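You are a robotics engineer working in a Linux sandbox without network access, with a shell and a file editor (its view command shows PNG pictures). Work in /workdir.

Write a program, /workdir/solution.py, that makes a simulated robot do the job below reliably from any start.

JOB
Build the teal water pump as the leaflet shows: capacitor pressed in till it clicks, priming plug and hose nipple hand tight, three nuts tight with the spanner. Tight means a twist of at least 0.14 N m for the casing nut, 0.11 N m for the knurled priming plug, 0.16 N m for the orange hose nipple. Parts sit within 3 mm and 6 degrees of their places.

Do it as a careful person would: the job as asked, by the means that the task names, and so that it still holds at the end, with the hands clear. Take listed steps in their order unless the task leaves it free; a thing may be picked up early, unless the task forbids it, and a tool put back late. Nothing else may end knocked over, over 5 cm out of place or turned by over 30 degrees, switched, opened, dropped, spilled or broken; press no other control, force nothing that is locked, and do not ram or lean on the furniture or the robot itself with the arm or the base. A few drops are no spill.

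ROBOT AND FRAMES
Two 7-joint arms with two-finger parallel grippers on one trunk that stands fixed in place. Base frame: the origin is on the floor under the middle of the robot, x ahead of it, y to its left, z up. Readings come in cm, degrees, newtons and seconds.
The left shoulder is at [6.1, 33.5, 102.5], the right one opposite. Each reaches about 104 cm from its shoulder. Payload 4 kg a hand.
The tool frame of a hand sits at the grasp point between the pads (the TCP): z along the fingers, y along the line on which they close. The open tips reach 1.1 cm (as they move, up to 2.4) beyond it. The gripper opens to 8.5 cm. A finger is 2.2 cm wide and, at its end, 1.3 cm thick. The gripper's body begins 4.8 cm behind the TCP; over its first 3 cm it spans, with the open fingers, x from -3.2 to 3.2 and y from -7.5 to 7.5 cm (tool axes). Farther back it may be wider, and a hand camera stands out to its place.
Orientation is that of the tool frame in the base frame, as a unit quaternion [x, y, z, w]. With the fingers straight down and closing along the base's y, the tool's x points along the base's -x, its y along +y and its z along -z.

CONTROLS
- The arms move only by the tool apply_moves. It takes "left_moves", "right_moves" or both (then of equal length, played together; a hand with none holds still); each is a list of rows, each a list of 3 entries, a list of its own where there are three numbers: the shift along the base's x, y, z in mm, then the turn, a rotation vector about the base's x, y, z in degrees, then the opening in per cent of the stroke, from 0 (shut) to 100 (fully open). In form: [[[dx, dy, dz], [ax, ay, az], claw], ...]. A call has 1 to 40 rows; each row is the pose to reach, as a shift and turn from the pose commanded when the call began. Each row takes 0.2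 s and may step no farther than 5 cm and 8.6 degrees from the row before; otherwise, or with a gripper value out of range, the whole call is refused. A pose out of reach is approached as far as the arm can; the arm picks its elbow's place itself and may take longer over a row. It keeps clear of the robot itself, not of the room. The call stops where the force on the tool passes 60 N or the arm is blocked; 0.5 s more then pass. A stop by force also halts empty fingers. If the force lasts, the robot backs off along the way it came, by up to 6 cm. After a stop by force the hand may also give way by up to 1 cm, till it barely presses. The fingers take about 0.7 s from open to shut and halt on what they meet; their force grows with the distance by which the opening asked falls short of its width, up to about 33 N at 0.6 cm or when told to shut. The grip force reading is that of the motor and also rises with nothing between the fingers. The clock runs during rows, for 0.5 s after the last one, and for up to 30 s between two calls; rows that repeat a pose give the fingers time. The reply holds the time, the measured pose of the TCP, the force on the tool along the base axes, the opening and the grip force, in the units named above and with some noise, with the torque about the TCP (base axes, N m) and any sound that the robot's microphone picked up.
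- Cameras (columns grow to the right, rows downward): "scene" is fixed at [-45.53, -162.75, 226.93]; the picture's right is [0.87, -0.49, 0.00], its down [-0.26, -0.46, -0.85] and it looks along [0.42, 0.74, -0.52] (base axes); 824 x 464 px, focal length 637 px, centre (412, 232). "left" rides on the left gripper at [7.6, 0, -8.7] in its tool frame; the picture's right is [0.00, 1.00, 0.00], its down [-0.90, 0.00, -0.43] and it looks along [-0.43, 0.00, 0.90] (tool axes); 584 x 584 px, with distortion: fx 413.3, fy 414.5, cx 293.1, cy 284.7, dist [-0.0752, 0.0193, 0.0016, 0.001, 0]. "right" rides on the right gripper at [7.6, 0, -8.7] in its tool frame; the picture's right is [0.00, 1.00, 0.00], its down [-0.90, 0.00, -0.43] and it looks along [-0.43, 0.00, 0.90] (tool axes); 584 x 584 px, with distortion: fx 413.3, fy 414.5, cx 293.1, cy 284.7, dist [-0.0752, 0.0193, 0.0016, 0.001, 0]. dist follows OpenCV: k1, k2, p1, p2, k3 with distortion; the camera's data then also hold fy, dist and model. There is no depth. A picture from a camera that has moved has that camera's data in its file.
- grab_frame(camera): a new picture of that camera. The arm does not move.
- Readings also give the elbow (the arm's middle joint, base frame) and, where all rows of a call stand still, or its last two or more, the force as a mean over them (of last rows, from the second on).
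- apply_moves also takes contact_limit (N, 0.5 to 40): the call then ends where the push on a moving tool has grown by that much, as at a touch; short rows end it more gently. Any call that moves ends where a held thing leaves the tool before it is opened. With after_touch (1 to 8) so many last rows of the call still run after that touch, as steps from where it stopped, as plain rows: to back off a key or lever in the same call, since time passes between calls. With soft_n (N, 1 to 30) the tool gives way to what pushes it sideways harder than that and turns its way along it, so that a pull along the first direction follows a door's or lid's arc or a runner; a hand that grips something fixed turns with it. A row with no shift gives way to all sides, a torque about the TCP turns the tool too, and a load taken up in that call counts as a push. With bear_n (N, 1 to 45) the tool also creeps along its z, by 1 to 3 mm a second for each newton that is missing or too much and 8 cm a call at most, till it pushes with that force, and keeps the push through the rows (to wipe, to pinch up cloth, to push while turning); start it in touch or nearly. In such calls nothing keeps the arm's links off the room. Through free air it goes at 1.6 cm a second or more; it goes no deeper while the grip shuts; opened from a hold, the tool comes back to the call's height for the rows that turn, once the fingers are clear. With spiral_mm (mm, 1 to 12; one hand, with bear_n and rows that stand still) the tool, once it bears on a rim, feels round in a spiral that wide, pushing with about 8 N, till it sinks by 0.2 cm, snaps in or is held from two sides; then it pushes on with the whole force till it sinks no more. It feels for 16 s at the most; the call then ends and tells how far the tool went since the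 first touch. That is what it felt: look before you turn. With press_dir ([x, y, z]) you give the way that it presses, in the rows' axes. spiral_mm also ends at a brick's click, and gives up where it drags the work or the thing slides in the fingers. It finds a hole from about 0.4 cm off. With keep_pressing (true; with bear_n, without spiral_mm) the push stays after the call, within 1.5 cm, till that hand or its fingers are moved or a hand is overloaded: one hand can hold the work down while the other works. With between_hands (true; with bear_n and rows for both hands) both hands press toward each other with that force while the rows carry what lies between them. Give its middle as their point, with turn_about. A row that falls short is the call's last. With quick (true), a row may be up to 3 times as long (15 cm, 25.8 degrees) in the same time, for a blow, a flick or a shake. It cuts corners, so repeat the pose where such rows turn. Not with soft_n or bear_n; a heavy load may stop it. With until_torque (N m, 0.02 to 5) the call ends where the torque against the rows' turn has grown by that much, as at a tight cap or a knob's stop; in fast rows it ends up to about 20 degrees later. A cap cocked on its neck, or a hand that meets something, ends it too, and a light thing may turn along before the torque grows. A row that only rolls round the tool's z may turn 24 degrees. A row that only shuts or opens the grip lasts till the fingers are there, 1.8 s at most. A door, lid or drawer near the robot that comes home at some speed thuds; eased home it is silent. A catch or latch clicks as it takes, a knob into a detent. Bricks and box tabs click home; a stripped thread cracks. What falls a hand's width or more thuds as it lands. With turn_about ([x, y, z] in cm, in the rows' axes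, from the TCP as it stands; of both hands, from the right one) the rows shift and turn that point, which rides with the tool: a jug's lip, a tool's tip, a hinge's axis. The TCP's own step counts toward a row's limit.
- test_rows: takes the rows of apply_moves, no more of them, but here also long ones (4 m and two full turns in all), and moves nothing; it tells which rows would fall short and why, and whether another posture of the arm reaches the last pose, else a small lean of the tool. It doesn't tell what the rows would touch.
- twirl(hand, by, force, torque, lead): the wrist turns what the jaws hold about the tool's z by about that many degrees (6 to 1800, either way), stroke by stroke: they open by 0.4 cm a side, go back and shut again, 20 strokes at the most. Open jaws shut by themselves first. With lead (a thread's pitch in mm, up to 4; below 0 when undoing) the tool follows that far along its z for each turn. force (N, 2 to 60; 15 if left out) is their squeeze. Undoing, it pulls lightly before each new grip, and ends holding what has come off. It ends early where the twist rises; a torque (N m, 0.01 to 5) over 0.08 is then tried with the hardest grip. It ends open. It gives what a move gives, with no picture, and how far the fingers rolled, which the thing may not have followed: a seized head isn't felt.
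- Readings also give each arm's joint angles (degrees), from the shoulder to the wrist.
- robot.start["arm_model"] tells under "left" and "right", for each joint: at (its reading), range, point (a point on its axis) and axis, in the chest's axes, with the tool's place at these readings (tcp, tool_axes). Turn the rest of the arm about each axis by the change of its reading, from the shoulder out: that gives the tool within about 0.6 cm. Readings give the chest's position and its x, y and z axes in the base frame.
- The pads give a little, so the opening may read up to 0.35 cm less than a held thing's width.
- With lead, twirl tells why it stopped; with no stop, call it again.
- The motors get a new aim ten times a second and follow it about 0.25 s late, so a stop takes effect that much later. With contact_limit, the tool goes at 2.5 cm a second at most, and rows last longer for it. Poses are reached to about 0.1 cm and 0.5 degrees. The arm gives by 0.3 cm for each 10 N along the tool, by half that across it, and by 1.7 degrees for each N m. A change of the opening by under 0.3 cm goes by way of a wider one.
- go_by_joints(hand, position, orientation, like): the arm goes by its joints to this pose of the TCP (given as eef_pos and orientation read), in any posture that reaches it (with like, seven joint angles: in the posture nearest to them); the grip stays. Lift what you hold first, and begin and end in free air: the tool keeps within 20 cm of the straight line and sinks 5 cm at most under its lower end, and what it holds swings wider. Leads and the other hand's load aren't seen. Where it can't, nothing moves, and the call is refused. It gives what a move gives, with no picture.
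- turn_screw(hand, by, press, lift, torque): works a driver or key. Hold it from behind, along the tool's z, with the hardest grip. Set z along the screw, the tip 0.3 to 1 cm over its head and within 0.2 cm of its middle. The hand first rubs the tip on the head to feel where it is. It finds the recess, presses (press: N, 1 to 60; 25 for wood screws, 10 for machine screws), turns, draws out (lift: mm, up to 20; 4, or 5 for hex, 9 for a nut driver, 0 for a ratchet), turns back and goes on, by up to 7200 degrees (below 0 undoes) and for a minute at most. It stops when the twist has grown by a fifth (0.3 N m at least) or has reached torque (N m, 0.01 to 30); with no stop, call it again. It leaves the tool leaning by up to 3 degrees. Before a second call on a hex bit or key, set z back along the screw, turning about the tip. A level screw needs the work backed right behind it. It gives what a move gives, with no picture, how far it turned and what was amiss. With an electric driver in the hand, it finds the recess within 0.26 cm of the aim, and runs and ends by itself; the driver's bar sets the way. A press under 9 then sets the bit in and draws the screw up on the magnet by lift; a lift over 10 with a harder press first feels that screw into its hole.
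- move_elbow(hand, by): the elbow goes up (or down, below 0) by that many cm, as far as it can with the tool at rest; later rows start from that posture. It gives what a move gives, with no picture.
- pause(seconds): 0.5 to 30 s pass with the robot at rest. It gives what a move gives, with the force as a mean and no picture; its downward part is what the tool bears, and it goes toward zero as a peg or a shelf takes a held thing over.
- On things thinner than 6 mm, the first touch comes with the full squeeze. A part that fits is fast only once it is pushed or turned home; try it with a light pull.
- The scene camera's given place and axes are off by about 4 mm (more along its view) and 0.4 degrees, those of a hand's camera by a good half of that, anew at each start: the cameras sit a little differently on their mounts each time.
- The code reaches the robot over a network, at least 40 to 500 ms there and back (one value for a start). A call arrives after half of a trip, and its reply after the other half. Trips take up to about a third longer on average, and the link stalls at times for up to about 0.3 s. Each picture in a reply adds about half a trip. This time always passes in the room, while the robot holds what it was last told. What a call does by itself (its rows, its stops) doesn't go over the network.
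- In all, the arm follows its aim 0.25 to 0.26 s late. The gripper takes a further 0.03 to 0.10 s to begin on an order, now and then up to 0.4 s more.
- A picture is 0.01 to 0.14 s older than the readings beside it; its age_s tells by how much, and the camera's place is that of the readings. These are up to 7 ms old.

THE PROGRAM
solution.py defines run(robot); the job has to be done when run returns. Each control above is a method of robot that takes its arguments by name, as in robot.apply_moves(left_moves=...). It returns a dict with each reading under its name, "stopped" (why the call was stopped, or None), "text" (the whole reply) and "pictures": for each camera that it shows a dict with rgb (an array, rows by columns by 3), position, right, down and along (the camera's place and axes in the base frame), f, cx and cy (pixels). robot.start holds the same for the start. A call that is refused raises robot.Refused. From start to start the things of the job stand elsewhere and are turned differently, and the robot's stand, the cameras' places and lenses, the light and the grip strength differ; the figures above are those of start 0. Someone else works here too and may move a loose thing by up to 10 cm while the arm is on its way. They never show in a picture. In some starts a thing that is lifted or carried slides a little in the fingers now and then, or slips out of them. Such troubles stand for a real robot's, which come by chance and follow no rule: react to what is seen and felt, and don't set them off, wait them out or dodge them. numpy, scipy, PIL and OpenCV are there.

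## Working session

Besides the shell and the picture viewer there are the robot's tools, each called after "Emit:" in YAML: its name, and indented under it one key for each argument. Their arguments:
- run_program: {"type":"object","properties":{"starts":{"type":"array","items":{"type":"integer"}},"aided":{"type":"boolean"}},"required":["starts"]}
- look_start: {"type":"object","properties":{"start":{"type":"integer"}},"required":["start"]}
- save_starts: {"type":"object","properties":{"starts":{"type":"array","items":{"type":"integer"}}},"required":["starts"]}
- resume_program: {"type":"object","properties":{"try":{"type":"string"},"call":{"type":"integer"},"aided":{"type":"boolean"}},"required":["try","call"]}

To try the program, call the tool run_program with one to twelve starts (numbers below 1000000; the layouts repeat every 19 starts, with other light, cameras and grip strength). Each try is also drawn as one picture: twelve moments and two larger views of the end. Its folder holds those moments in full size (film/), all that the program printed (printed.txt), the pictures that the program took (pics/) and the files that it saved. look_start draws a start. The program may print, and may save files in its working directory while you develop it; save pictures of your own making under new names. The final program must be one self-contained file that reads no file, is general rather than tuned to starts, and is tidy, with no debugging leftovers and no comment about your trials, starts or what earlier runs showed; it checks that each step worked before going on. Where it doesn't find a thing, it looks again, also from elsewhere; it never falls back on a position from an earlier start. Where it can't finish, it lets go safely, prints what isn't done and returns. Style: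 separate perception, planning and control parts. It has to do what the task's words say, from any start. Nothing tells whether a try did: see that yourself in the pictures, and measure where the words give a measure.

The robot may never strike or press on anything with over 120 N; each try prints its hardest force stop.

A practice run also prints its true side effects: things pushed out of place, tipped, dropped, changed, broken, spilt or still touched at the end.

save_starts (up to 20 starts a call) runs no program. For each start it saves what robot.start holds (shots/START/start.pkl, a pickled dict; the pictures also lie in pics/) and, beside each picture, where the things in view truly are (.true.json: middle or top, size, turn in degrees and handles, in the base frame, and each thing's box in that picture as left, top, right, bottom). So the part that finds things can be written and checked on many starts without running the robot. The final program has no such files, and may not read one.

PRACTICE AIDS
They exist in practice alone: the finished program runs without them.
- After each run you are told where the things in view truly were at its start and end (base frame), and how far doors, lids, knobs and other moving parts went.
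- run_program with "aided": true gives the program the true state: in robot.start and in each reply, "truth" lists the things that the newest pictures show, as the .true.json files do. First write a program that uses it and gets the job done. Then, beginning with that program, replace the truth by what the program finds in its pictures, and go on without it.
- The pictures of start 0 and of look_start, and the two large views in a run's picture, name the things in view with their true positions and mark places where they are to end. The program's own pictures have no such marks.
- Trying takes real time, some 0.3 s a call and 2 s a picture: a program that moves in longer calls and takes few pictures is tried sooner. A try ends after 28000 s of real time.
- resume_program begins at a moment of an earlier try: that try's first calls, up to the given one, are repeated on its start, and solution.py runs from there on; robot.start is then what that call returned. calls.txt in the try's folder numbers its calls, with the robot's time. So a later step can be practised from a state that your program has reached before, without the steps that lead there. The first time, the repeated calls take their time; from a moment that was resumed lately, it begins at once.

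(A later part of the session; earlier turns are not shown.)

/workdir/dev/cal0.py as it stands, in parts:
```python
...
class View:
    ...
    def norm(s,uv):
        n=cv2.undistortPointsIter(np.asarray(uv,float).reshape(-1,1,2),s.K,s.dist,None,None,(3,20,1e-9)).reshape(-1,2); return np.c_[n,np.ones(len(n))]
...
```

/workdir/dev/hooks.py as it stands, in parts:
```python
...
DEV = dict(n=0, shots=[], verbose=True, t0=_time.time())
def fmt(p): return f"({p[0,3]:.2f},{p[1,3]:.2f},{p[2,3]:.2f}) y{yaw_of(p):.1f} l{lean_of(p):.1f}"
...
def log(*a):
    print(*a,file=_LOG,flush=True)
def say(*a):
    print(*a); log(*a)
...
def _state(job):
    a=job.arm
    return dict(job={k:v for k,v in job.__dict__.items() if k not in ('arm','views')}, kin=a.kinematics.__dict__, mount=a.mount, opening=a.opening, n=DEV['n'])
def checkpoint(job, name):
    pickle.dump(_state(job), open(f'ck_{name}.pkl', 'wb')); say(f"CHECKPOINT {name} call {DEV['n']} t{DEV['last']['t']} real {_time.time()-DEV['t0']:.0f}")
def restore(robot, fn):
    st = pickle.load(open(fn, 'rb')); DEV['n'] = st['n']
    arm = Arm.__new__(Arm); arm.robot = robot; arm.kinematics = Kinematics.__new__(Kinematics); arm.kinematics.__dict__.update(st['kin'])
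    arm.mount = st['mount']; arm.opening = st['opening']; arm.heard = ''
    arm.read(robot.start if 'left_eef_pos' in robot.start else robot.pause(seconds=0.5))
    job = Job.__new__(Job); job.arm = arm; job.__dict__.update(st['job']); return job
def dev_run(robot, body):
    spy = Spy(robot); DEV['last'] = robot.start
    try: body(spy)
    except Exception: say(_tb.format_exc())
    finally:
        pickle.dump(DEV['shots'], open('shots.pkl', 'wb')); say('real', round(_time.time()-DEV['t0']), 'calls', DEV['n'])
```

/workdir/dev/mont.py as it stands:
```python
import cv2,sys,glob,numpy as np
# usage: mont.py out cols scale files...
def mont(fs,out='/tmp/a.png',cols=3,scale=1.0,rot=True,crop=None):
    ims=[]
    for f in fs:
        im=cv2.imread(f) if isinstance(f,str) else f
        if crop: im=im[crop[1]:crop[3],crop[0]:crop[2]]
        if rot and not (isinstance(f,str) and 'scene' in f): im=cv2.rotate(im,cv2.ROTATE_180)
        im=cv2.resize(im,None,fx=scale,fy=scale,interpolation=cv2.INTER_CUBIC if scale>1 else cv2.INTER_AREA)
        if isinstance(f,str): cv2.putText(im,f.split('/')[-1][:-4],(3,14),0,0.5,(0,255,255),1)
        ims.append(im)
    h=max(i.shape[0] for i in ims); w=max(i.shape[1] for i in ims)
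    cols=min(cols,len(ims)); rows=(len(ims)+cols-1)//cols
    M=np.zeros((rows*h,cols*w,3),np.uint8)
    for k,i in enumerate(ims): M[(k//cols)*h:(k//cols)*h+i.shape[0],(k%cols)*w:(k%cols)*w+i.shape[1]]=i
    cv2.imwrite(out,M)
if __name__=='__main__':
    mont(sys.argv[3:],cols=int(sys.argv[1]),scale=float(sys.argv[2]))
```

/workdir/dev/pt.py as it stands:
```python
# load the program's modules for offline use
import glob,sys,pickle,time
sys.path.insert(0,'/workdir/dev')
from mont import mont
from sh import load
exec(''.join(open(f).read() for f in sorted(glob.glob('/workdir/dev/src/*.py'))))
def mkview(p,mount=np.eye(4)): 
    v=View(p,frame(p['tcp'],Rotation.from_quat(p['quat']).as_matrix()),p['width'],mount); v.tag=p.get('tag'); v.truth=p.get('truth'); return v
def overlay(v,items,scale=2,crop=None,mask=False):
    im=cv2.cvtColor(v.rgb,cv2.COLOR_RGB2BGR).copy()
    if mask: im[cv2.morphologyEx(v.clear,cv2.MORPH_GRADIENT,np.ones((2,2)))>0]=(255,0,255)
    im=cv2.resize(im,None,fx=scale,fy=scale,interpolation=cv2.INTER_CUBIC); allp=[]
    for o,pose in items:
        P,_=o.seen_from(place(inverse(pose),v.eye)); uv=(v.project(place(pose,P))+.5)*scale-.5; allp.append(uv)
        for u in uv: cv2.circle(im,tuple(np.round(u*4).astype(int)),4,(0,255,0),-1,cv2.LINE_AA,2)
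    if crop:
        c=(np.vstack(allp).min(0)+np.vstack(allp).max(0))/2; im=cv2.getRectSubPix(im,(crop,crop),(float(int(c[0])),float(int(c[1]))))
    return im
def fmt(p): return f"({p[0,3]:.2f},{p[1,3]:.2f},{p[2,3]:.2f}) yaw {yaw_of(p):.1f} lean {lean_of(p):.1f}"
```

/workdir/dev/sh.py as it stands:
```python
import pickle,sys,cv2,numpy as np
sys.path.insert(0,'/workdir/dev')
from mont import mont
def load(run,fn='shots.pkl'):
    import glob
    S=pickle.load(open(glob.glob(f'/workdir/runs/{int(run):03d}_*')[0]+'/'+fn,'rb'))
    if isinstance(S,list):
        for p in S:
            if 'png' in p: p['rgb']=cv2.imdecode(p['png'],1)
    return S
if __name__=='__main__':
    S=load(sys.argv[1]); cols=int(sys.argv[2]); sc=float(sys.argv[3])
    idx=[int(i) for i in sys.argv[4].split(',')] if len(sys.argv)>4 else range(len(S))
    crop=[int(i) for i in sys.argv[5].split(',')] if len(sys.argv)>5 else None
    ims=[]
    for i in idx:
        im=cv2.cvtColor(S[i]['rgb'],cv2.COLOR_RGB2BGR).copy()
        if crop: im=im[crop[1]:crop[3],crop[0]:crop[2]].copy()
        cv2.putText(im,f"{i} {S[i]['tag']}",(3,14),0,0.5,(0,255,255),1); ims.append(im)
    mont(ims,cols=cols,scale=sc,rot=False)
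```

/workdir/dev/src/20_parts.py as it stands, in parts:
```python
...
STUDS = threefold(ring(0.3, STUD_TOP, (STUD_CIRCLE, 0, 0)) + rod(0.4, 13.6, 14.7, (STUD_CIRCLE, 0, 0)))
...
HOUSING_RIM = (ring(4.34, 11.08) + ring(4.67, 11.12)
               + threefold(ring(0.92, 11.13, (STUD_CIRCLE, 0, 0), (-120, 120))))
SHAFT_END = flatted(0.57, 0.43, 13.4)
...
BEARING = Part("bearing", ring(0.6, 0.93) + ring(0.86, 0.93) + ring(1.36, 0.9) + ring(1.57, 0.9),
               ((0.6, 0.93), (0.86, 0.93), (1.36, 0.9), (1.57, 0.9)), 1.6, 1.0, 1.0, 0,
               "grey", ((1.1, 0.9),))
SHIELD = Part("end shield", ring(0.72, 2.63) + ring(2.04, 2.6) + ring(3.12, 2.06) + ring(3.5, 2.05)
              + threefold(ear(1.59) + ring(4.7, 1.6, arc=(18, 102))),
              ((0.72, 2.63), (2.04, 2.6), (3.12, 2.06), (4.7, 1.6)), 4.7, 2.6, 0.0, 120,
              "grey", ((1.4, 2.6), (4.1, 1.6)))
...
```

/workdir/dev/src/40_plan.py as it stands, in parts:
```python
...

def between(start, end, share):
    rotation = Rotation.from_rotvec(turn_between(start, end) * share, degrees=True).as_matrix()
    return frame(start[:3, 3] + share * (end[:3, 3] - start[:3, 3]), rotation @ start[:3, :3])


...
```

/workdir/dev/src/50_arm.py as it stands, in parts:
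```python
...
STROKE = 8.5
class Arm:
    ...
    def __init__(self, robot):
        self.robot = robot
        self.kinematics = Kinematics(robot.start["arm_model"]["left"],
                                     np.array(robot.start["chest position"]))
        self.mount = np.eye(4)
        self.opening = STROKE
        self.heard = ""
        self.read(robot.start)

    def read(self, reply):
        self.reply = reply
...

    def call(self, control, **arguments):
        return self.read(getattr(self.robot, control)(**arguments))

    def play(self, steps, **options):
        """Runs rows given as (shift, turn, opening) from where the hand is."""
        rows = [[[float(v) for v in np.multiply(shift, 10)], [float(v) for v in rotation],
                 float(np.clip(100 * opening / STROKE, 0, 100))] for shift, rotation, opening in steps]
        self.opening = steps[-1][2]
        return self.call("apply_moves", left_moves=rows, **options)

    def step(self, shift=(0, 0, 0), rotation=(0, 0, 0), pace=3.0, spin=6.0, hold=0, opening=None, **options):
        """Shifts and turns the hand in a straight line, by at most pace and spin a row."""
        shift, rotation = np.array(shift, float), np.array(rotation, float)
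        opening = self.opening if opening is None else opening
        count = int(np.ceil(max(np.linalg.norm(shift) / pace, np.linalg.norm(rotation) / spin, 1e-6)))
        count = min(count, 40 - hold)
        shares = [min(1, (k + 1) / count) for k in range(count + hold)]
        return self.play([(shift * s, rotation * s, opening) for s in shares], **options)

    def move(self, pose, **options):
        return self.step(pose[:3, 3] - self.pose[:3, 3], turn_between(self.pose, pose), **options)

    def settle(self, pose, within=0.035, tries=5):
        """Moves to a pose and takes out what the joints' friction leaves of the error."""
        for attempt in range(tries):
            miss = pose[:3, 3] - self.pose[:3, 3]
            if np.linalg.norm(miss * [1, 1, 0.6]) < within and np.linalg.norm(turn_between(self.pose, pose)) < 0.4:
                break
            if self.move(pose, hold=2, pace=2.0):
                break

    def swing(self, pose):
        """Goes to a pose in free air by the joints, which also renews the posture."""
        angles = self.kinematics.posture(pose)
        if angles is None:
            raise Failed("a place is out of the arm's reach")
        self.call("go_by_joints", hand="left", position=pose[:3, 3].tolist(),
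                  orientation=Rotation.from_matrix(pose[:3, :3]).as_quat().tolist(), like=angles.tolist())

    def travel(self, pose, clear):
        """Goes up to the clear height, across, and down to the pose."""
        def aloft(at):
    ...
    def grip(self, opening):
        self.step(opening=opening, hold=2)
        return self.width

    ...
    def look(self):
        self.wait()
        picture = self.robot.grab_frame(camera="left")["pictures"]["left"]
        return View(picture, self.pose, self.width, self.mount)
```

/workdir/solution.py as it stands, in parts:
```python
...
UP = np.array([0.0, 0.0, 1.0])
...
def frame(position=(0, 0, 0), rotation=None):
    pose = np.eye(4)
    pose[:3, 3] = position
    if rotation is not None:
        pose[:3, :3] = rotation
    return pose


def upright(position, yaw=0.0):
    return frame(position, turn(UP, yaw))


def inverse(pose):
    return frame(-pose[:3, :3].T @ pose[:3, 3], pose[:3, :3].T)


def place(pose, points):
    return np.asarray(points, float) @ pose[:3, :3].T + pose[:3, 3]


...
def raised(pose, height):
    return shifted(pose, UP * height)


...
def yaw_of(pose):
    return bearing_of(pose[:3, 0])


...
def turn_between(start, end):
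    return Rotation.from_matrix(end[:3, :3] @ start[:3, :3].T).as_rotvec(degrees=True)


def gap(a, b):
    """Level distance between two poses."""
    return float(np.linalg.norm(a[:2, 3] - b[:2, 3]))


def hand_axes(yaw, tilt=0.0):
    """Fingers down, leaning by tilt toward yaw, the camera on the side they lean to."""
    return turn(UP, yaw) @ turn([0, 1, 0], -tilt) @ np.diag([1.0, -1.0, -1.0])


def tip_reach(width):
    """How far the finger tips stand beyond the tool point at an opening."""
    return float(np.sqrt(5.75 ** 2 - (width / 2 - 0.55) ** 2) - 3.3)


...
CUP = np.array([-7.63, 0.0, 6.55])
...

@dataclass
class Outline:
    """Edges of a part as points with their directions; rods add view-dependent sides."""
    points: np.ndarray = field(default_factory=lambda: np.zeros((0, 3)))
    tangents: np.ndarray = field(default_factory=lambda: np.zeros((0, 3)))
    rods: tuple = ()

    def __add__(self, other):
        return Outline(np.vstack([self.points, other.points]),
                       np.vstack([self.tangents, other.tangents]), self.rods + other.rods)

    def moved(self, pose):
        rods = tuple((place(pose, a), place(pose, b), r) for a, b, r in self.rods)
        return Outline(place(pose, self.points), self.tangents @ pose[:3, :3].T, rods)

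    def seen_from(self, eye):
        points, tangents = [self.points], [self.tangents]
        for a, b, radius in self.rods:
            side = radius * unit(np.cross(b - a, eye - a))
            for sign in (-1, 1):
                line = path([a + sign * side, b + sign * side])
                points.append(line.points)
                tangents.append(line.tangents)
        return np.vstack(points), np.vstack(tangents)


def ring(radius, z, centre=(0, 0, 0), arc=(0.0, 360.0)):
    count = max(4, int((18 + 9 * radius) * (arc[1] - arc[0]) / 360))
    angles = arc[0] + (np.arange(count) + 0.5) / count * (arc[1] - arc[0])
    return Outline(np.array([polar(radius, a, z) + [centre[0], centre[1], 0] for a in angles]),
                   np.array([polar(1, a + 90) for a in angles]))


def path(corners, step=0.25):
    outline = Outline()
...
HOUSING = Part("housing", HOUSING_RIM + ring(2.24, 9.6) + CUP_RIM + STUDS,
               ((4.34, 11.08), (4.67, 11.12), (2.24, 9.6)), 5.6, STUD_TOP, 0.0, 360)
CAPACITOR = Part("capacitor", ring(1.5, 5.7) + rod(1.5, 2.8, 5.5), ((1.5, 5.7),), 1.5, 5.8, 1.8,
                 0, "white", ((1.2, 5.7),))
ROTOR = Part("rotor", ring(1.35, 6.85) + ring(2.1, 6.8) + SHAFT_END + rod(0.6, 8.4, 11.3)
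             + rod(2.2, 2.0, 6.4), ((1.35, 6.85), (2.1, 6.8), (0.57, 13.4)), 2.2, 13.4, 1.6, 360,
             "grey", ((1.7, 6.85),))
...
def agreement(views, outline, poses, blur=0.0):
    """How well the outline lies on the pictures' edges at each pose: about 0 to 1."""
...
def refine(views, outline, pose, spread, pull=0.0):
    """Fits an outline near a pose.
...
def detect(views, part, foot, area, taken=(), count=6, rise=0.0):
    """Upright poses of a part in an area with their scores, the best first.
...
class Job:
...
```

```bash
cd /workdir
python3 - <<'E'
s=open('/workdir/dev/src/50_arm.py').read()
a=s.index('    def call('); b=s.index('    def swing(')
s=s[:a]+'''    def call(self, control, **arguments):
        stopped = self.read(getattr(self.robot, control)(**arguments))
        if control != "pause":
            self.aim = self.pose
        return stopped

    def play(self, steps, **options):
        """Runs rows given as (shift, turn, opening) from the commanded pose."""
        rows = [[[float(v) for v in np.multiply(shift, 10)], [float(v) for v in rotation],
                 float(np.clip(100 * opening / STROKE, 0, 100))] for shift, rotation, opening in steps]
        shift, rotation, self.opening = steps[-1]
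        goal = frame(self.aim[:3, 3] + shift,
                     Rotation.from_rotvec(rotation, degrees=True).as_matrix() @ self.aim[:3, :3])
        stopped = self.call("apply_moves", left_moves=rows, **options)
        slack = 0.17 + 0.03 * np.linalg.norm(self.force)
        if (not stopped and np.linalg.norm(goal[:3, 3] - self.pose[:3, 3]) < slack
                and np.linalg.norm(turn_between(goal, self.pose)) < 1.0):
            self.aim = goal
        return stopped

    def step(self, shift=(0, 0, 0), rotation=(0, 0, 0), pace=3.0, spin=6.0, hold=0, opening=None, **options):
        """Shifts and turns the hand in a straight line, by at most pace and spin a row."""
        shift, rotation = np.array(shift, float), np.array(rotation, float)
        opening = self.opening if opening is None else opening
        count = int(np.ceil(max(np.linalg.norm(shift) / pace, np.linalg.norm(rotation) / spin, 1e-6)))
        count = min(count, 40 - hold)
        shares = [min(1, (k + 1) / count) for k in range(count + hold)]
        return self.play([(shift * s, rotation * s, opening) for s in shares], **options)

    def move(self, pose, **options):
        return self.step(pose[:3, 3] - self.aim[:3, 3], turn_between(self.aim, pose), **options)

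    def settle(self, pose, within=0.04, tries=6):
        """Moves to a pose and works off the error that the joints' friction leaves."""
        self.move(pose, pace=1.5, hold=3)
        for _ in range(tries):
            miss, twist = pose[:3, 3] - self.pose[:3, 3], turn_between(self.pose, pose)
            if self.stopped or (np.linalg.norm(miss * [1, 1, 0.5]) < within and np.linalg.norm(twist) < 0.4):
                break
            self.step(0.6 * miss, twist if np.linalg.norm(twist) > 0.3 else 0 * twist, hold=3)

'''+s[b:]
s=s.replace('''like=angles.tolist())
''','''like=angles.tolist())
        if not self.stopped:
            self.aim = pose
''')
s=s.replace('''        self.read(robot.start)
''','''        self.read(robot.start)
        self.aim = self.pose
''')
open('/workdir/dev/src/50_arm.py','w').write(s)
s=open('/workdir/dev/hooks.py').read()
s=s.replace("    job = Job.__new__","    arm.aim=st.get('aim',arm.pose)\n    job = Job.__new__").replace("opening=a.opening,","opening=a.opening, aim=a.aim,")
open('/workdir/dev/hooks.py','w').write(s)
s=open('/workdir/dev/src/40_plan.py').read()
s=s.replace('''def between(''','''@dataclass
class Grip:
    """Where the fingers take a part: its width there, and the height of the tips' lowest corner."""
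    width: float
    low: float
    tilt: float = 0.0
    depth: float = 0.4      # how far behind the tips the pads cross the part's axis
    spare: float = 1.6      # how much wider the fingers open

    def pose(self, foot, yaw, tilt=None):
        tilt = self.tilt if tilt is None else tilt
        axes = hand_axes(yaw, tilt)
        height = self.low + self.depth * np.cos(np.radians(tilt)) + 1.1 * np.sin(np.radians(abs(tilt)))
        return frame(foot + UP * height - axes[:, 2] * (tip_reach(self.width) - self.depth), axes)


GRIPS = {
    "cup": Grip(3.68, 3.9, 20, 0.95, 2.3),
    "capacitor": Grip(3.0, 3.1, 25, 1.1),
    "rotor": Grip(1.2, 9.4, 28, 1.6, 2.0),
    "bearing": Grip(3.2, 0.15),
    "end shield": Grip(4.1, 2.13),
    "gasket": Grip(0.85, -0.15, spare=0.8),
    "shaft seal": Grip(2.4, 0.3),
    "impeller": Grip(5.8, 0.08, spare=1.4),
    "casing": Grip(3.5, 4.55, 22, 0.55),
    "nut": Grip(1.3, 0.1, spare=1.0),
    "priming plug": Grip(2.2, 1.05),
    "hose nipple": Grip(3.3, 1.2),
    "spanner": Grip(1.15, -0.1),
}


def between(''')
open('/workdir/dev/src/40_plan.py','w').write(s)
E
cat > dev/x.py <<'E'
def rel(t): return f"p{np.round(t[:3,3],2)} r{np.round(turn_between(np.eye(4),t),1)}"
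def spot(job,part,P,r=1.5):
    v=job.arm.look(); f=detect([v],part,P[2,3],(P[0,3]-r,P[0,3]+r,P[1,3]-r,P[1,3]+r),count=3)
    if not f or f[0][1]<0.35:
        f=detect([v],part,P[2,3],(P[0,3]-11,P[0,3]+11,P[1,3]-11,P[1,3]+11),count=5); say('MOVED?')
    say('  spot',part.name,fmt(f[0][0]),round(f[0][1],2)); return f[0][0]
def pick(job,part,yaw,clear=95,off=(0,0,0),lift=5,P=None,tilt=None):
    a=job.arm; G=GRIPS[part.name]; P=job.where[part.name] if P is None else P
    gp=lambda P: G.pose(P[:3,3]+off,yaw(P) if callable(yaw) else yaw,tilt)
    a.travel(raised(gp(P),4+max(0,part.height-G.low)),clear); a.grip(min(8.5,G.width+G.spare))
    for k in range(3):
        Q=spot(job,part,P); d=gap(P,Q); P=Q
        if d<0.5: break
        a.move(raised(gp(P),4+max(0,part.height-G.low)))
    a.move(raised(gp(P),1),pace=1.5); a.settle(gp(P),0.06); a.grip(0)
    held=inverse(a.pose)@P
    a.step(UP*lift,pace=1.0)
    return inhand(job,part,held)
def inhand(job,part,held,spread=(.3,.3,.15,4,4,0)):
    a=job.arm; v=a.look(); P=a.pose@held
    sp=list(spread); sp[5]=5 if part.period else 0
    Q,s=refine([v],part.outline,P,sp,pull=0.01)
    say('  inhand',part.name,'d',np.round(Q[:3,3]-P[:3,3],2),np.round(turn_between(P,Q),1),round(s,2),'prior score',agreement([v],part.outline,P).round(2),'w',a.width)
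    return held,inverse(a.pose)@Q
def pump(job,outline,v=None):
    v=v or job.arm.look(); H,s=refine([v],outline,job.where['housing'],(.4,.4,0,0,0,3)); say('  pump',fmt(H),round(s,2)); job.where['housing']=H; return H
def drag(job,x,y,yaw,clear=95,outline=HOUSING.outline):
    a=job.arm; H=job.where['housing']; G=GRIPS['cup']; gp=lambda H:G.pose(place(H,CUP*[1,1,0]),yaw_of(H))
    a.travel(gp(H)@frame((0,0,-7)),clear); a.grip(G.width+G.spare); H=pump(job,outline)
    a.move(gp(H),pace=1.5); a.grip(0); T=upright((x,y,H[2,3]),yaw)
    a.move(gp(T),pace=0.5,spin=3,hold=2); a.grip(G.width+G.spare); a.move(a.aim@frame((0,0,-7))); job.where['housing']=T; return pump(job,outline)
def lower(job,dz,limit=8,pace=0.12):
    a=job.arm; z0=a.pose[2,3]; a.step(-UP*dz,pace=pace,contact_limit=limit); say(f'  lowered {z0-a.pose[2,3]:.2f} of {dz:.2f} F{a.force}',(a.stopped or '')[:40]); return a.stopped
def run(robot): dev_run(robot, body)
E
cat > dev/build.sh <<'E'
#!/bin/bash
# build.sh final | build.sh experiment.py
cd /workdir
if [ "$1" = final ]; then cat dev/src/*.py > solution.py; else cat dev/src/*.py dev/hooks.py dev/x.py "$1" > solution.py; fi
python3 -m py_compile solution.py
E
cat > dev/e.py <<'E'
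def body(robot):
    job=restore(robot,'/workdir/runs/006_start0/ck_survey.pkl'); a=job.arm; B=74.03
    DEV['truth']=['capacitor','rotor']
    H=drag(job,73.5,30.5,0)
    checkpoint(job,'drag')
    held,h2=pick(job,CAPACITOR,0)
    T=H@frame(CUP+UP*0.4)
    a.travel(raised(T,1.5)@inverse(held),93); H=pump(job,HOUSING.outline); inhand(job,CAPACITOR,held)
    T=H@frame(CUP+UP*0.3); a.settle(T@inverse(held))
    lower(job,3.0,6); say(fmt(inverse(H)@a.pose@held))
    for k in range(3):
        lower(job,0.6,6,0.05); say(fmt(inverse(H)@a.pose@held))
        if 'click' in a.heard: break
    a.grip(4.6); a.move(a.aim@frame((0,0,-7))); pump(job,HOUSING.outline)
    checkpoint(job,'cap')
    held,h2=pick(job,ROTOR,20,clear=95,lift=6)
    H=job.where['housing']; T=H@frame(UP*11.5)
    a.travel(T@inverse(held),103); H=pump(job,HOUSING.outline); inhand(job,ROTOR,held)
    checkpoint(job,'rotor_over')
    a.settle(H@frame(UP*10)@inverse(held))
    lower(job,4.5,6,0.2); say(fmt(inverse(H)@a.pose@held))
    if not a.stopped: lower(job,4.5,6); say(fmt(inverse(H)@a.pose@held))
    a.look()
E
dev/build.sh dev/e.py
cat > dev/lg.sh <<'E'
#!/bin/bash
# lg.sh [pattern_from] : show last run's log
d=$(ls -d /workdir/runs/* | tail -1); echo $d
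sed -n "/${1:-.}/,\$p" $d/log.txt | sed 's/stopped in row/row/g; s/(left hand)//g; s/the commanded pose is now the measured one/CMD=MEAS/g' | cut -c1-${2:-330}
E
chmod +x dev/lg.sh
```

```text
(no output)
```

Emit:
resume_program:
  try: "006_start0"
  call: 25
  aided: true

```text
start 0: the program ran to its end; ended at 157 s after 71 calls; force stops 0; side effects: pm rotor is still touched; picture: runs/008_start0/film.png
truly, at the start (base frame, cm): teal pump housing middle [74.6, 29.9, 81.4], turned -90.0 degrees; pump rotor middle [80.2, 56.5, 82.3], turned -95.0 degrees; pump bearing middle [57.4, 43.0, 75.5], turned -96.0 degrees; end shield middle [74.0, 43.7, 75.3], turned -87.0 degrees; red gasket middle [58.3, 52.1, 76.1], turned -96.0 degrees; shaft seal middle [56.8, 37.0, 75.7], turned -96.0 degrees; brass impeller middle [56.1, 30.0, 75.7], turned -96.0 degrees; teal pump casing middle [80.5, 14.8, 77.1], turned -101.0 degrees; pump capacitor middle [68.5, 6.2, 78.7], turned -90.0 degrees; casing nut middle [60.9, 19.8, 75.5], turned -82.0 degrees; casing nut middle [61.5, 15.3, 75.5], turned -82.0 degrees; casing nut middle [62.1, 10.8, 75.5], turned -82.0 degrees; knurled priming plug middle [68.5, 19.9, 76.1], turned -90.0 degrees; orange hose nipple middle [68.5, 13.5, 77.2], turned -90.0 degrees; pump parts board middle [57.3, 42.2, 75.0], turned -96.0 degrees; spanner middle [55.3, 9.4, 75.8], turned -92.0 degrees
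truly, at the end (base frame, cm): teal pump housing middle [72.2, 30.3, 81.4], turned -90.0 degrees; pump rotor middle [73.7, 30.2, 83.7], turned -86.0 degrees; pump bearing middle [57.4, 43.0, 75.5], turned -96.0 degrees; end shield middle [74.0, 43.7, 75.3], turned -87.0 degrees; red gasket middle [58.3, 52.1, 76.1], turned -96.0 degrees; shaft seal middle [56.8, 37.0, 75.7], turned -96.0 degrees; brass impeller middle [56.1, 30.0, 75.7], turned -96.0 degrees; teal pump casing middle [80.5, 14.8, 77.1], turned -101.0 degrees; knurled priming plug middle [68.5, 19.9, 76.1], turned -90.0 degrees; orange hose nipple middle [68.5, 13.5, 77.2], turned -90.0 degrees; fittings holder middle [68.5, 12.7, 74.9], turned -90.0 degrees; pump parts board middle [57.3, 42.2, 75.0], turned -96.0 degrees; leaflet middle [98.8, 32.6, 87.2], turned -89.0 degrees; rotor rest middle [80.1, 56.4, 75.3], turned -95.0 degrees; spanner middle [55.3, 9.4, 75.8], turned -92.0 degrees; red test lead middle [62.4, -5.2, 74.2]
  pump (76.08,29.87,74.06) y0.5 l0.0 0.62
  pump (73.70,30.25,74.06) y-0.2 l0.0 0.6
CHECKPOINT drag call 37 t68.1 real 15
  spot capacitor (68.50,6.20,75.79) y0.0 l0.0 0.63
  inhand capacitor d [-0.1  -0.19 -0.01] [-2.3  1.1  0. ] 0.51 prior score [0.44] w 3.01
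  pump (73.69,30.26,74.06) y-0.2 l0.0 0.53
  inhand capacitor d [ 0.14 -0.16  0.1 ] [-2.  -1.5  0. ] 0.56 prior score [0.34] w 3.01
  lowered 2.57 of 3.00 F[ 0.3  0.4 -1.7] stopped in row 25 (left hand): the force
(-7.62,-0.03,4.27) y0.1 l0.0
  lowered 0.00 of 0.60 F[0.  0.1 1.6] stopped in row 9 (left hand): the force 
(-7.62,-0.03,4.27) y0.1 l0.0
  lowered 0.00 of 0.60 F[0.6 0.1 0.4] stopped in row 7 (left hand): the force 
(-7.62,-0.03,4.27) y0.1 l0.0
  lowered 0.00 of 0.60 F[ 0.5 -0.4  0.4] stopped in row 10 (left hand): the force
(-7.62,-0.03,4.27) y0.1 l0.0
  pump (73.68,30.26,74.06) y-0.3 l0.0 0.55
CHECKPOINT cap call 70 t114.8 real 54
  spot rotor (80.16,56.45,75.42) y-9.3 l0.0 0.47
  inhand rotor d [ 0.21  0.09 -0.  ] [ 0.6 -1.2  0.9] 0.25 prior score [0.1] w 1.16
  pump (73.68,30.27,74.06) y-0.1 l0.0 0.47
  inhand rotor d [ 0.19  0.09 -0.04] [ 0.6 -1.   0.7] 0.22 prior score [0.08] w 1.16
CHECKPOINT rotor_over call 90 t141.3 real 80
  lowered 4.54 of 4.50 F[-0.7  0.3 -6.5] 
(-0.17,-0.04,5.47) y-0.2 l0.0
  lowered 2.69 of 4.50 F[-0.2  1.4 -3.9] stopped in row 28 (left hand): the force
(-0.03,0.01,2.78) y-0.1 l0.3
real 98 calls 96
```

```bash
cd /workdir; dev/lg.sh | grep -E "contact|   T |click"
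```

```text
   T rotor [80.2, 56.5, 82.3] y-95.0 t0; capacitor [68.5, 6.2, 78.7] y-90.0 t0
   T rotor [80.2, 56.5, 82.3] y-95.0 t0; capacitor [68.5, 6.2, 78.7] y-90.0 t0
   T rotor [80.2, 56.5, 82.3] y-95.0 t0; capacitor [68.5, 6.2, 78.7] y-90.0 t0
   T rotor [80.2, 56.5, 82.3] y-95.0 t0; capacitor [68.6, 6.2, 83.7] y-90.0 t0
   T rotor [80.2, 56.5, 82.3] y-95.0 t0; capacitor [66.1, 30.3, 85.5] y-90.0 t0
   T rotor [80.2, 56.5, 82.3] y-95.0 t0; capacitor [66.1, 30.3, 85.5] y-90.0 t0
#63 apply [25] [-0.0,-0.0,-30.0] r0.0 c0 {'contact_limit': 6} t104.3 -> [65.46,30.29,84.02] y-0.1 l24.7 F[0.3,0.4,-1.7] T[-0.01,-0.05,-0.03] w3.01 g32.6 q3,4=6,101 heard: snap | row 25 : the force on the tool changed by as much as was asked; the commanded pose now lies on the row's line,as far along as the tool got
#64 apply [12] [-0.0,-0.0,-6.0] r0.0 c0 {'contact_limit': 6} t106.7 -> [65.46,30.29,84.02] y-0.1 l24.7 F[0.0,0.1,1.6] T[0.0,-0.04,0.01] w3.01 g33.1 q3,4=6,101 row 9 : the force on the tool changed by as much as was asked; the commanded pose now lies on the row's line,as far along as the tool got
#65 apply [12] [-0.0,-0.0,-6.0] r0.0 c0 {'contact_limit': 6} t108.6 -> [65.46,30.29,84.02] y-0.1 l24.7 F[0.6,0.1,0.4] T[-0.01,-0.08,0.0] w3.01 g33.3 q3,4=6,101 row 7 : the force on the tool changed by as much as was asked; the commanded pose now lies on the row's line,as far along as the tool got
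#66 apply [12] [-0.0,-0.0,-6.0] r0.0 c0 {'contact_limit': 6} t111.2 -> [65.46,30.29,84.02] y-0.1 l24.7 F[0.5,-0.4,0.4] T[-0.02,-0.04,-0.02] w3.01 g32.6 q3,4=6,101 row 10 : the force on the tool changed by as much as was asked; the commanded pose now lies on the row's line,as far along as the tool got
   T rotor [80.2, 56.5, 82.3] y-95.0 t0; capacitor [66.1, 30.3, 81.3] y-90.0 t0
   T rotor [80.2, 56.5, 82.3] y-95.0 t0; capacitor [66.1, 30.3, 81.3] y-90.0 t0; rest [80.2, 56.5, 75.3] y-95.0 t0
   T rotor [80.1, 56.4, 88.2] y-95.0 t1; capacitor [66.1, 30.3, 81.3] y-90.0 t0; rest [80.1, 56.4, 75.3] y-95.0 t0
   T rotor [73.8, 30.2, 92.4] y-86.0 t1; capacitor [66.1, 30.3, 81.3] y-90.0 t0; rest [80.1, 56.4, 75.3] y-95.0 t0
   T rotor [73.9, 30.2, 92.4] y-86.0 t1; capacitor [66.1, 30.3, 81.3] y-90.0 t0; rest [80.1, 56.4, 75.3] y-95.0 t0
#93 apply [23] [-0.0,-0.0,-45.0] r0.0 c0 {'contact_limit': 6} t149.8 -> [73.18,30.02,91.58] y29.2 l28.1 F[-0.7,0.3,-6.5] T[0.03,-0.09,-0.01] w1.16 g32.1 q3,4=12,78 
#94 apply [38] [-0.0,-0.0,-45.0] r0.0 c0 {'contact_limit': 6} t155.9 -> [73.28,30.02,88.89] y29.2 l28.4 F[-0.2,1.4,-3.9] T[0.06,-0.02,0.03] w1.16 g32.9 q3,4=13,80 row 28 : the force on the tool changed by as much as was asked; the commanded pose now lies on the row's line,as far along as the tool got
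   T rotor [73.7, 30.2, 83.7] y-86.0 t0; capacitor [66.1, 30.3, 81.3] y-90.0 t0; rest [80.1, 56.4, 75.3] y-95.0 t0
```

```bash
cd /workdir; python3 dev/sh.py 8 3 1 2,4,6,7,9,11
```

```text
(no output)
```

View /tmp/a.png

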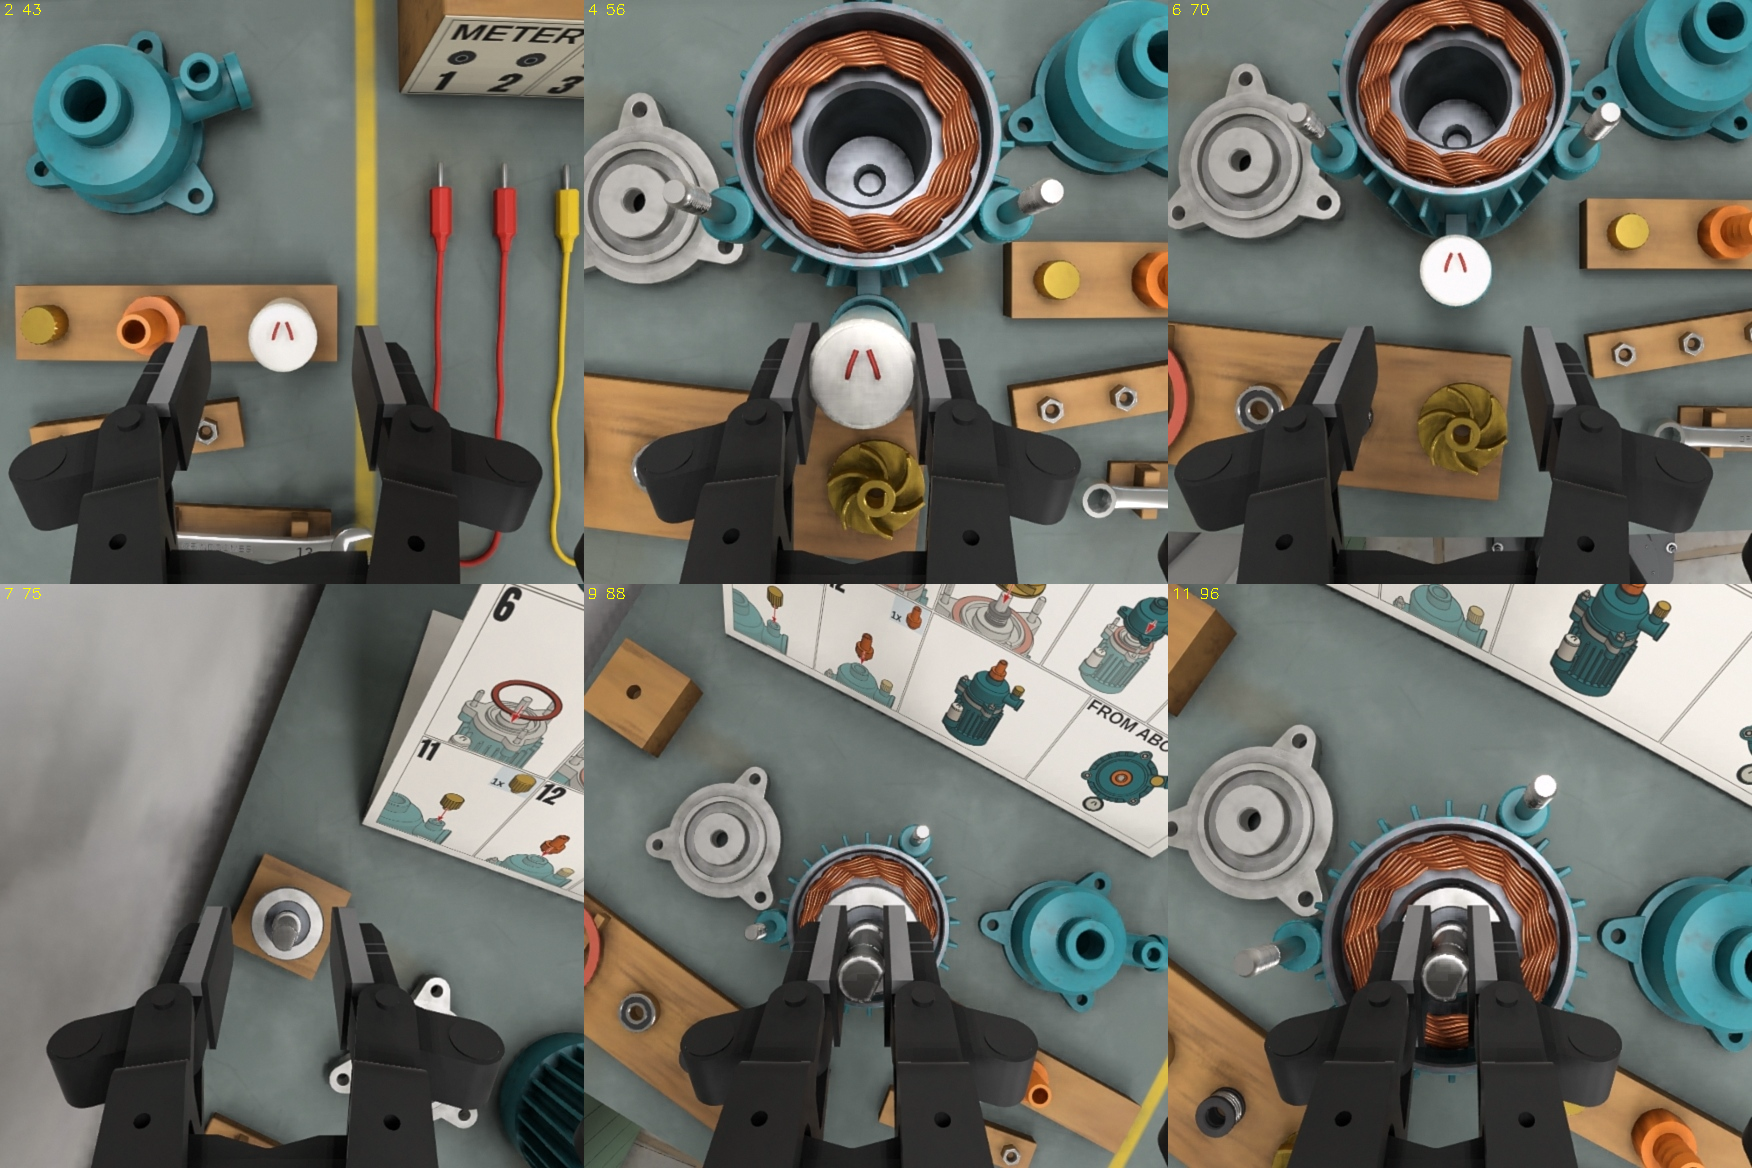

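```bash
cd /workdir
python3 - <<'E'
s=open('/workdir/dev/hooks.py').read()
s=s.replace("def restore(robot, fn):\n    st = pickle.load(open(fn, 'rb')); DEV['n'] = st['n']","def restore(robot, fn, n=None):\n    st = pickle.load(open(fn, 'rb')); DEV['n'] = n or st['n']\n    if n: st.pop('aim')")
open('/workdir/dev/hooks.py','w').write(s)
E
cat >> dev/x.py <<'E'
def shaft(job,H,v=None,z=3.0):
    v=v or job.arm.look(); P,s=refine([v],SHAFT_END,H@frame(UP*z),(.3,.3,0,0,0,15)); say('  shaft',fmt(inverse(H)@P),round(s,2)); return P
RIM=HOUSING_RIM+STUDS
E
cat > dev/e.py <<'E'
def body(robot):
    job=restore(robot,'/workdir/runs/008_start0/ck_rotor_over.pkl',96); a=job.arm; B=74.03
    DEV['truth']=['rotor','bearing','shield','gasket']
    lower(job,0.6,8,0.06)
    a.grip(3.2); a.move(a.aim@frame((0,0,-7))); H=pump(job,RIM); shaft(job,H)
    checkpoint(job,'rotor')
    held,h2=pick(job,BEARING,0,clear=95)
    a.travel(H@frame(UP*17.5)@inverse(held),95); v=a.look(); H=pump(job,RIM,v); S=shaft(job,H,v); inhand(job,BEARING,held)
    a.settle(frame(S[:3,3]+UP*13.7,H[:3,:3])@inverse(held))
    lower(job,2,6); say(fmt(inverse(H)@a.pose@held))
    if not a.stopped: lower(job,4,6); say(fmt(inverse(H)@a.pose@held))
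    lower(job,0.6,12,0.06); say(fmt(inverse(H)@a.pose@held))
    a.grip(4.0); a.step(UP*8); H=pump(job,RIM)
    checkpoint(job,'bearing')
    held,h2=pick(job,SHIELD,yaw_of,clear=96,lift=4)
    a.travel(H@frame(UP*16.9)@inverse(held),96); v=a.look(); pump(job,RIM,v); held,h2=inhand(job,SHIELD,held)
    checkpoint(job,'shield_over')
    a.settle(H@frame(UP*16.6)@inverse(h2))
    lower(job,3.5,6); say(fmt(inverse(H)@a.pose@h2))
    if not a.stopped: lower(job,4,6); say(fmt(inverse(H)@a.pose@h2))
    lower(job,0.6,12,0.06); say(fmt(inverse(H)@a.pose@h2))
    a.grip(5.0); a.step(UP*7); v=a.look(); 
    P,s=refine([v],SHIELD.outline,H@frame(UP*10.5),(.3,.3,.6,2,2,2)); say(fmt(inverse(H)@P),s)
    checkpoint(job,'shield')
E
dev/build.sh dev/e.py
```

```text
(no output)
```

Emit:
resume_program:
  try: "008_start0"
  call: 96
  aided: true

```text
start 0: the program ran to its end; ended at 242 s after 61 calls; force stops 0; side effects: none; picture: runs/009_start0/film.png
truly, at the start (base frame, cm): teal pump housing middle [74.6, 29.9, 81.4], turned -90.0 degrees; pump rotor middle [80.2, 56.5, 82.3], turned -95.0 degrees; pump bearing middle [57.4, 43.0, 75.5], turned -96.0 degrees; end shield middle [74.0, 43.7, 75.3], turned -87.0 degrees; red gasket middle [58.3, 52.1, 76.1], turned -96.0 degrees; shaft seal middle [56.8, 37.0, 75.7], turned -96.0 degrees; brass impeller middle [56.1, 30.0, 75.7], turned -96.0 degrees; teal pump casing middle [80.5, 14.8, 77.1], turned -101.0 degrees; pump capacitor middle [68.5, 6.2, 78.7], turned -90.0 degrees; casing nut middle [60.9, 19.8, 75.5], turned -82.0 degrees; casing nut middle [61.5, 15.3, 75.5], turned -82.0 degrees; casing nut middle [62.1, 10.8, 75.5], turned -82.0 degrees; knurled priming plug middle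 [68.5, 19.9, 76.1], turned -90.0 degrees; orange hose nipple middle [68.5, 13.5, 77.2], turned -90.0 degrees; pump parts board middle [57.3, 42.2, 75.0], turned -96.0 degrees; spanner middle [55.3, 9.4, 75.8], turned -92.0 degrees
truly, at the end (base frame, cm): teal pump housing middle [72.3, 30.3, 81.4], turned -90.0 degrees; pump rotor middle [73.7, 30.3, 83.7], turned -86.0 degrees; end shield middle [74.7, 30.3, 86.5], turned -90.0 degrees; red gasket middle [58.3, 52.1, 76.1], turned -96.0 degrees; shaft seal middle [56.8, 37.0, 75.7], turned -96.0 degrees; brass impeller middle [56.1, 30.0, 75.7], turned -96.0 degrees; teal pump casing middle [80.5, 14.8, 77.1], turned -101.0 degrees; pump capacitor middle [66.1, 30.4, 81.3], turned -90.0 degrees; casing nut middle [60.9, 19.8, 75.5], turned -82.0 degrees; casing nut middle [61.5, 15.3, 75.5], turned -82.0 degrees; casing nut middle [62.1, 10.8, 75.5], turned -82.0 degrees; knurled priming plug middle [68.5, 19.9, 76.1], turned -90.0 degrees; orange hose nipple middle [68.5, 13.5, 77.2], turned -90.0 degrees; fittings holder middle [68.5, 12.7, 74.9], turned -90.0 degrees; leaflet middle [98.8, 32.6, 87.2], turned -89.0 degrees; nut holder middle [61.5, 15.3, 74.7], turned -82.0 degrees
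  lowered 0.00 of 0.60 F[-0.6  0.  -3.4] stopped in row 8 (left hand): the force 
  pump (73.74,30.32,74.06) y-0.3 l0.0 0.64
  shaft (0.01,0.05,3.00) y1.8 l0.0 0.55
CHECKPOINT rotor call 103 t164.3 real 77
  spot bearing (57.50,42.95,75.14) y0.0 l0.0 0.64
  inhand bearing d [-0.11  0.02 -0.04] [0.5 2.6 0. ] 0.46 prior score [0.37] w 3.17
  pump (73.73,30.30,74.06) y-0.4 l0.0 0.56
  shaft (-0.31,-0.13,3.00) y-5.0 l0.0 0.11
  inhand bearing d [-0.09  0.   -0.04] [ 0.5 -1.4 -0. ] 0.5 prior score [0.38] w 3.17
  lowered 0.24 of 2.00 F[0.2 0.5 1.1] stopped in row 7 (left hand): the force 
(-0.23,-0.11,16.47) y-0.1 l0.4
  lowered 0.01 of 0.60 F[0.  1.  7.6] 
(-0.23,-0.09,16.46) y-0.1 l0.3
  pump (73.76,30.28,74.06) y-0.5 l0.0 0.57
CHECKPOINT bearing call 130 t200.6 real 113
  spot end shield (73.08,43.68,74.01) y2.8 l0.0 0.76
  inhand end shield d [0.04 0.04 0.07] [ 0.2 -0.3 -0.2] 0.61 prior score [0.46] w 4.2
  pump (73.50,30.49,74.06) y-3.0 l0.0 0.1
  inhand end shield d [0.03 0.02 0.07] [ 0.2 -0.4 -0. ] 0.57 prior score [0.48] w 4.2
CHECKPOINT shield_over call 149 t222.6 real 134
  lowered 3.51 of 3.50 F[ 0.1  0.1 -2.8] 
(-0.00,0.10,13.10) y0.0 l0.2
  lowered 1.80 of 4.00 F[ 0.2 -0.7 -1.3] stopped in row 20 (left hand): the force
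(0.05,0.03,11.30) y0.0 l0.2
  lowered 0.01 of 0.60 F[-1.9  0.5  8.6] 
(0.05,0.03,11.29) y0.1 l0.2
(-0.07,0.01,11.28) y-0.0 l2.4 0.6268116419488812
CHECKPOINT shield call 157 t242.4 real 150
real 150 calls 157
```

```bash
cd /workdir; dev/lg.sh . 230 | grep -E "contact|   T |heard" | sed 's/; rest.*//'
```

```text
#97 apply [10] [-0.0,-0.0,-6.0] r0.0 c0 {'contact_limit': 8} t159.4 -> [73.25,30.07,88.89] y29.2 l28.1 F[-0.6,0.0,-3.4] T[0.05,0.01,-0.01] w1.16 g32.4 q3,4=13,80 row 8 : the force on the tool changed by as much as was asked; the c
   T rotor [73.7, 30.3, 83.7] y-86.0 t0; bearing [57.4, 43.0, 75.5] y-96.0 t0; shield [74.0, 43.7, 75.3] y-87.0 t0; gasket [58.3, 52.1, 76.1] y-96.0 t0
   T rotor [73.7, 30.3, 83.7] y-86.0 t0; bearing [57.4, 43.0, 75.5] y-96.0 t0; shield [74.0, 43.7, 75.3] y-87.0 t0; gasket [58.3, 52.1, 76.1] y-96.0 t0
   T rotor [73.7, 30.3, 83.7] y-86.0 t0; bearing [57.4, 43.0, 75.5] y-96.0 t0; shield [74.0, 43.7, 75.3] y-87.0 t0; gasket [58.3, 52.1, 76.1] y-96.0 t0
   T rotor [73.7, 30.3, 83.7] y-86.0 t0; bearing [57.4, 43.0, 80.4] y-96.0 t0; shield [74.0, 43.7, 75.3] y-87.0 t0; gasket [58.3, 52.1, 76.1] y-96.0 t0
   T rotor [73.7, 30.3, 83.7] y-86.0 t0; bearing [73.7, 30.3, 92.0] y-96.0 t0; shield [74.0, 43.7, 75.3] y-87.0 t0; gasket [58.3, 52.1, 76.1] y-96.0 t0
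   T rotor [73.7, 30.3, 83.7] y-86.0 t0; bearing [73.7, 30.3, 92.0] y-96.0 t0; shield [74.0, 43.7, 75.3] y-87.0 t0; gasket [58.3, 52.1, 76.1] y-96.0 t0
#125 apply [17] [-0.0,-0.0,-20.0] r0.0 c0 {'contact_limit': 6} t194.0 -> [73.51,30.19,93.08] y-0.5 l0.3 F[0.2,0.5,1.1] T[0.01,-0.02,-0.02] w3.17 g33.2 q3,4=9,32 row 7 : the force on the tool changed by as much as was asked; the co
#126 apply [10] [-0.0,-0.0,-6.0] r0.0 c0 {'contact_limit': 12} t196.6 -> [73.51,30.22,93.07] y-0.5 l0.4 F[0.0,1.0,7.6] T[0.02,-0.03,0.01] w3.17 g32.9 q3,4=9,32 
   T rotor [73.7, 30.3, 83.7] y-86.0 t0; bearing [71.1, 29.8, 85.0] y-86.0 t180; shield [74.0, 43.7, 75.3] y-87.0 t0; gasket [58.3, 52.1, 76.1] y-96.0 t0
   T rotor [73.7, 30.3, 83.7] y-86.0 t0; bearing [71.1, 29.8, 85.0] y-86.0 t180; shield [74.0, 43.7, 75.3] y-87.0 t0; gasket [58.3, 52.1, 76.1] y-96.0 t0
   T rotor [73.7, 30.3, 83.7] y-86.0 t0; bearing [71.1, 29.8, 85.0] y-86.0 t180; shield [74.0, 43.7, 79.3] y-87.0 t0; gasket [58.3, 52.1, 76.1] y-96.0 t0
   T rotor [73.7, 30.3, 83.7] y-86.0 t0; bearing [71.1, 29.8, 85.0] y-86.0 t180; shield [74.8, 30.3, 92.2] y-90.0 t0; gasket [58.3, 52.1, 76.1] y-96.0 t0
   T rotor [73.7, 30.3, 83.7] y-86.0 t0; bearing [71.1, 29.8, 85.0] y-86.0 t180; shield [74.8, 30.3, 92.2] y-90.0 t0; gasket [58.3, 52.1, 76.1] y-96.0 t0
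#151 apply [30] [-0.0,-0.0,-35.0] r0.0 c0 {'contact_limit': 6} t230.9 -> [73.79,30.39,91.46] y-0.3 l0.6 F[0.1,0.1,-2.8] T[-0.01,0.02,-0.01] w4.2 g32.4 q3,4=11,31 
#152 apply [34] [-0.0,-0.0,-40.0] r0.0 c0 {'contact_limit': 6} t235.4 -> [73.83,30.33,89.66] y-0.3 l0.5 F[0.2,-0.7,-1.3] T[-0.02,-0.02,0.01] w4.2 g33.1 q3,4=11,33 row 20 : the force on the tool changed by as much as was asked; the
#153 apply [10] [-0.0,-0.0,-6.0] r0.0 c0 {'contact_limit': 12} t238.0 -> [73.82,30.34,89.65] y-0.2 l0.4 F[-1.9,0.5,8.6] T[-0.13,0.04,0.02] w4.2 g32.2 q3,4=11,34 
   T rotor [73.7, 30.3, 83.7] y-86.0 t0; bearing [71.1, 29.8, 85.0] y-86.0 t180; shield [74.7, 30.3, 86.5] y-90.0 t4; gasket [58.3, 52.1, 76.1] y-96.0 t0
```

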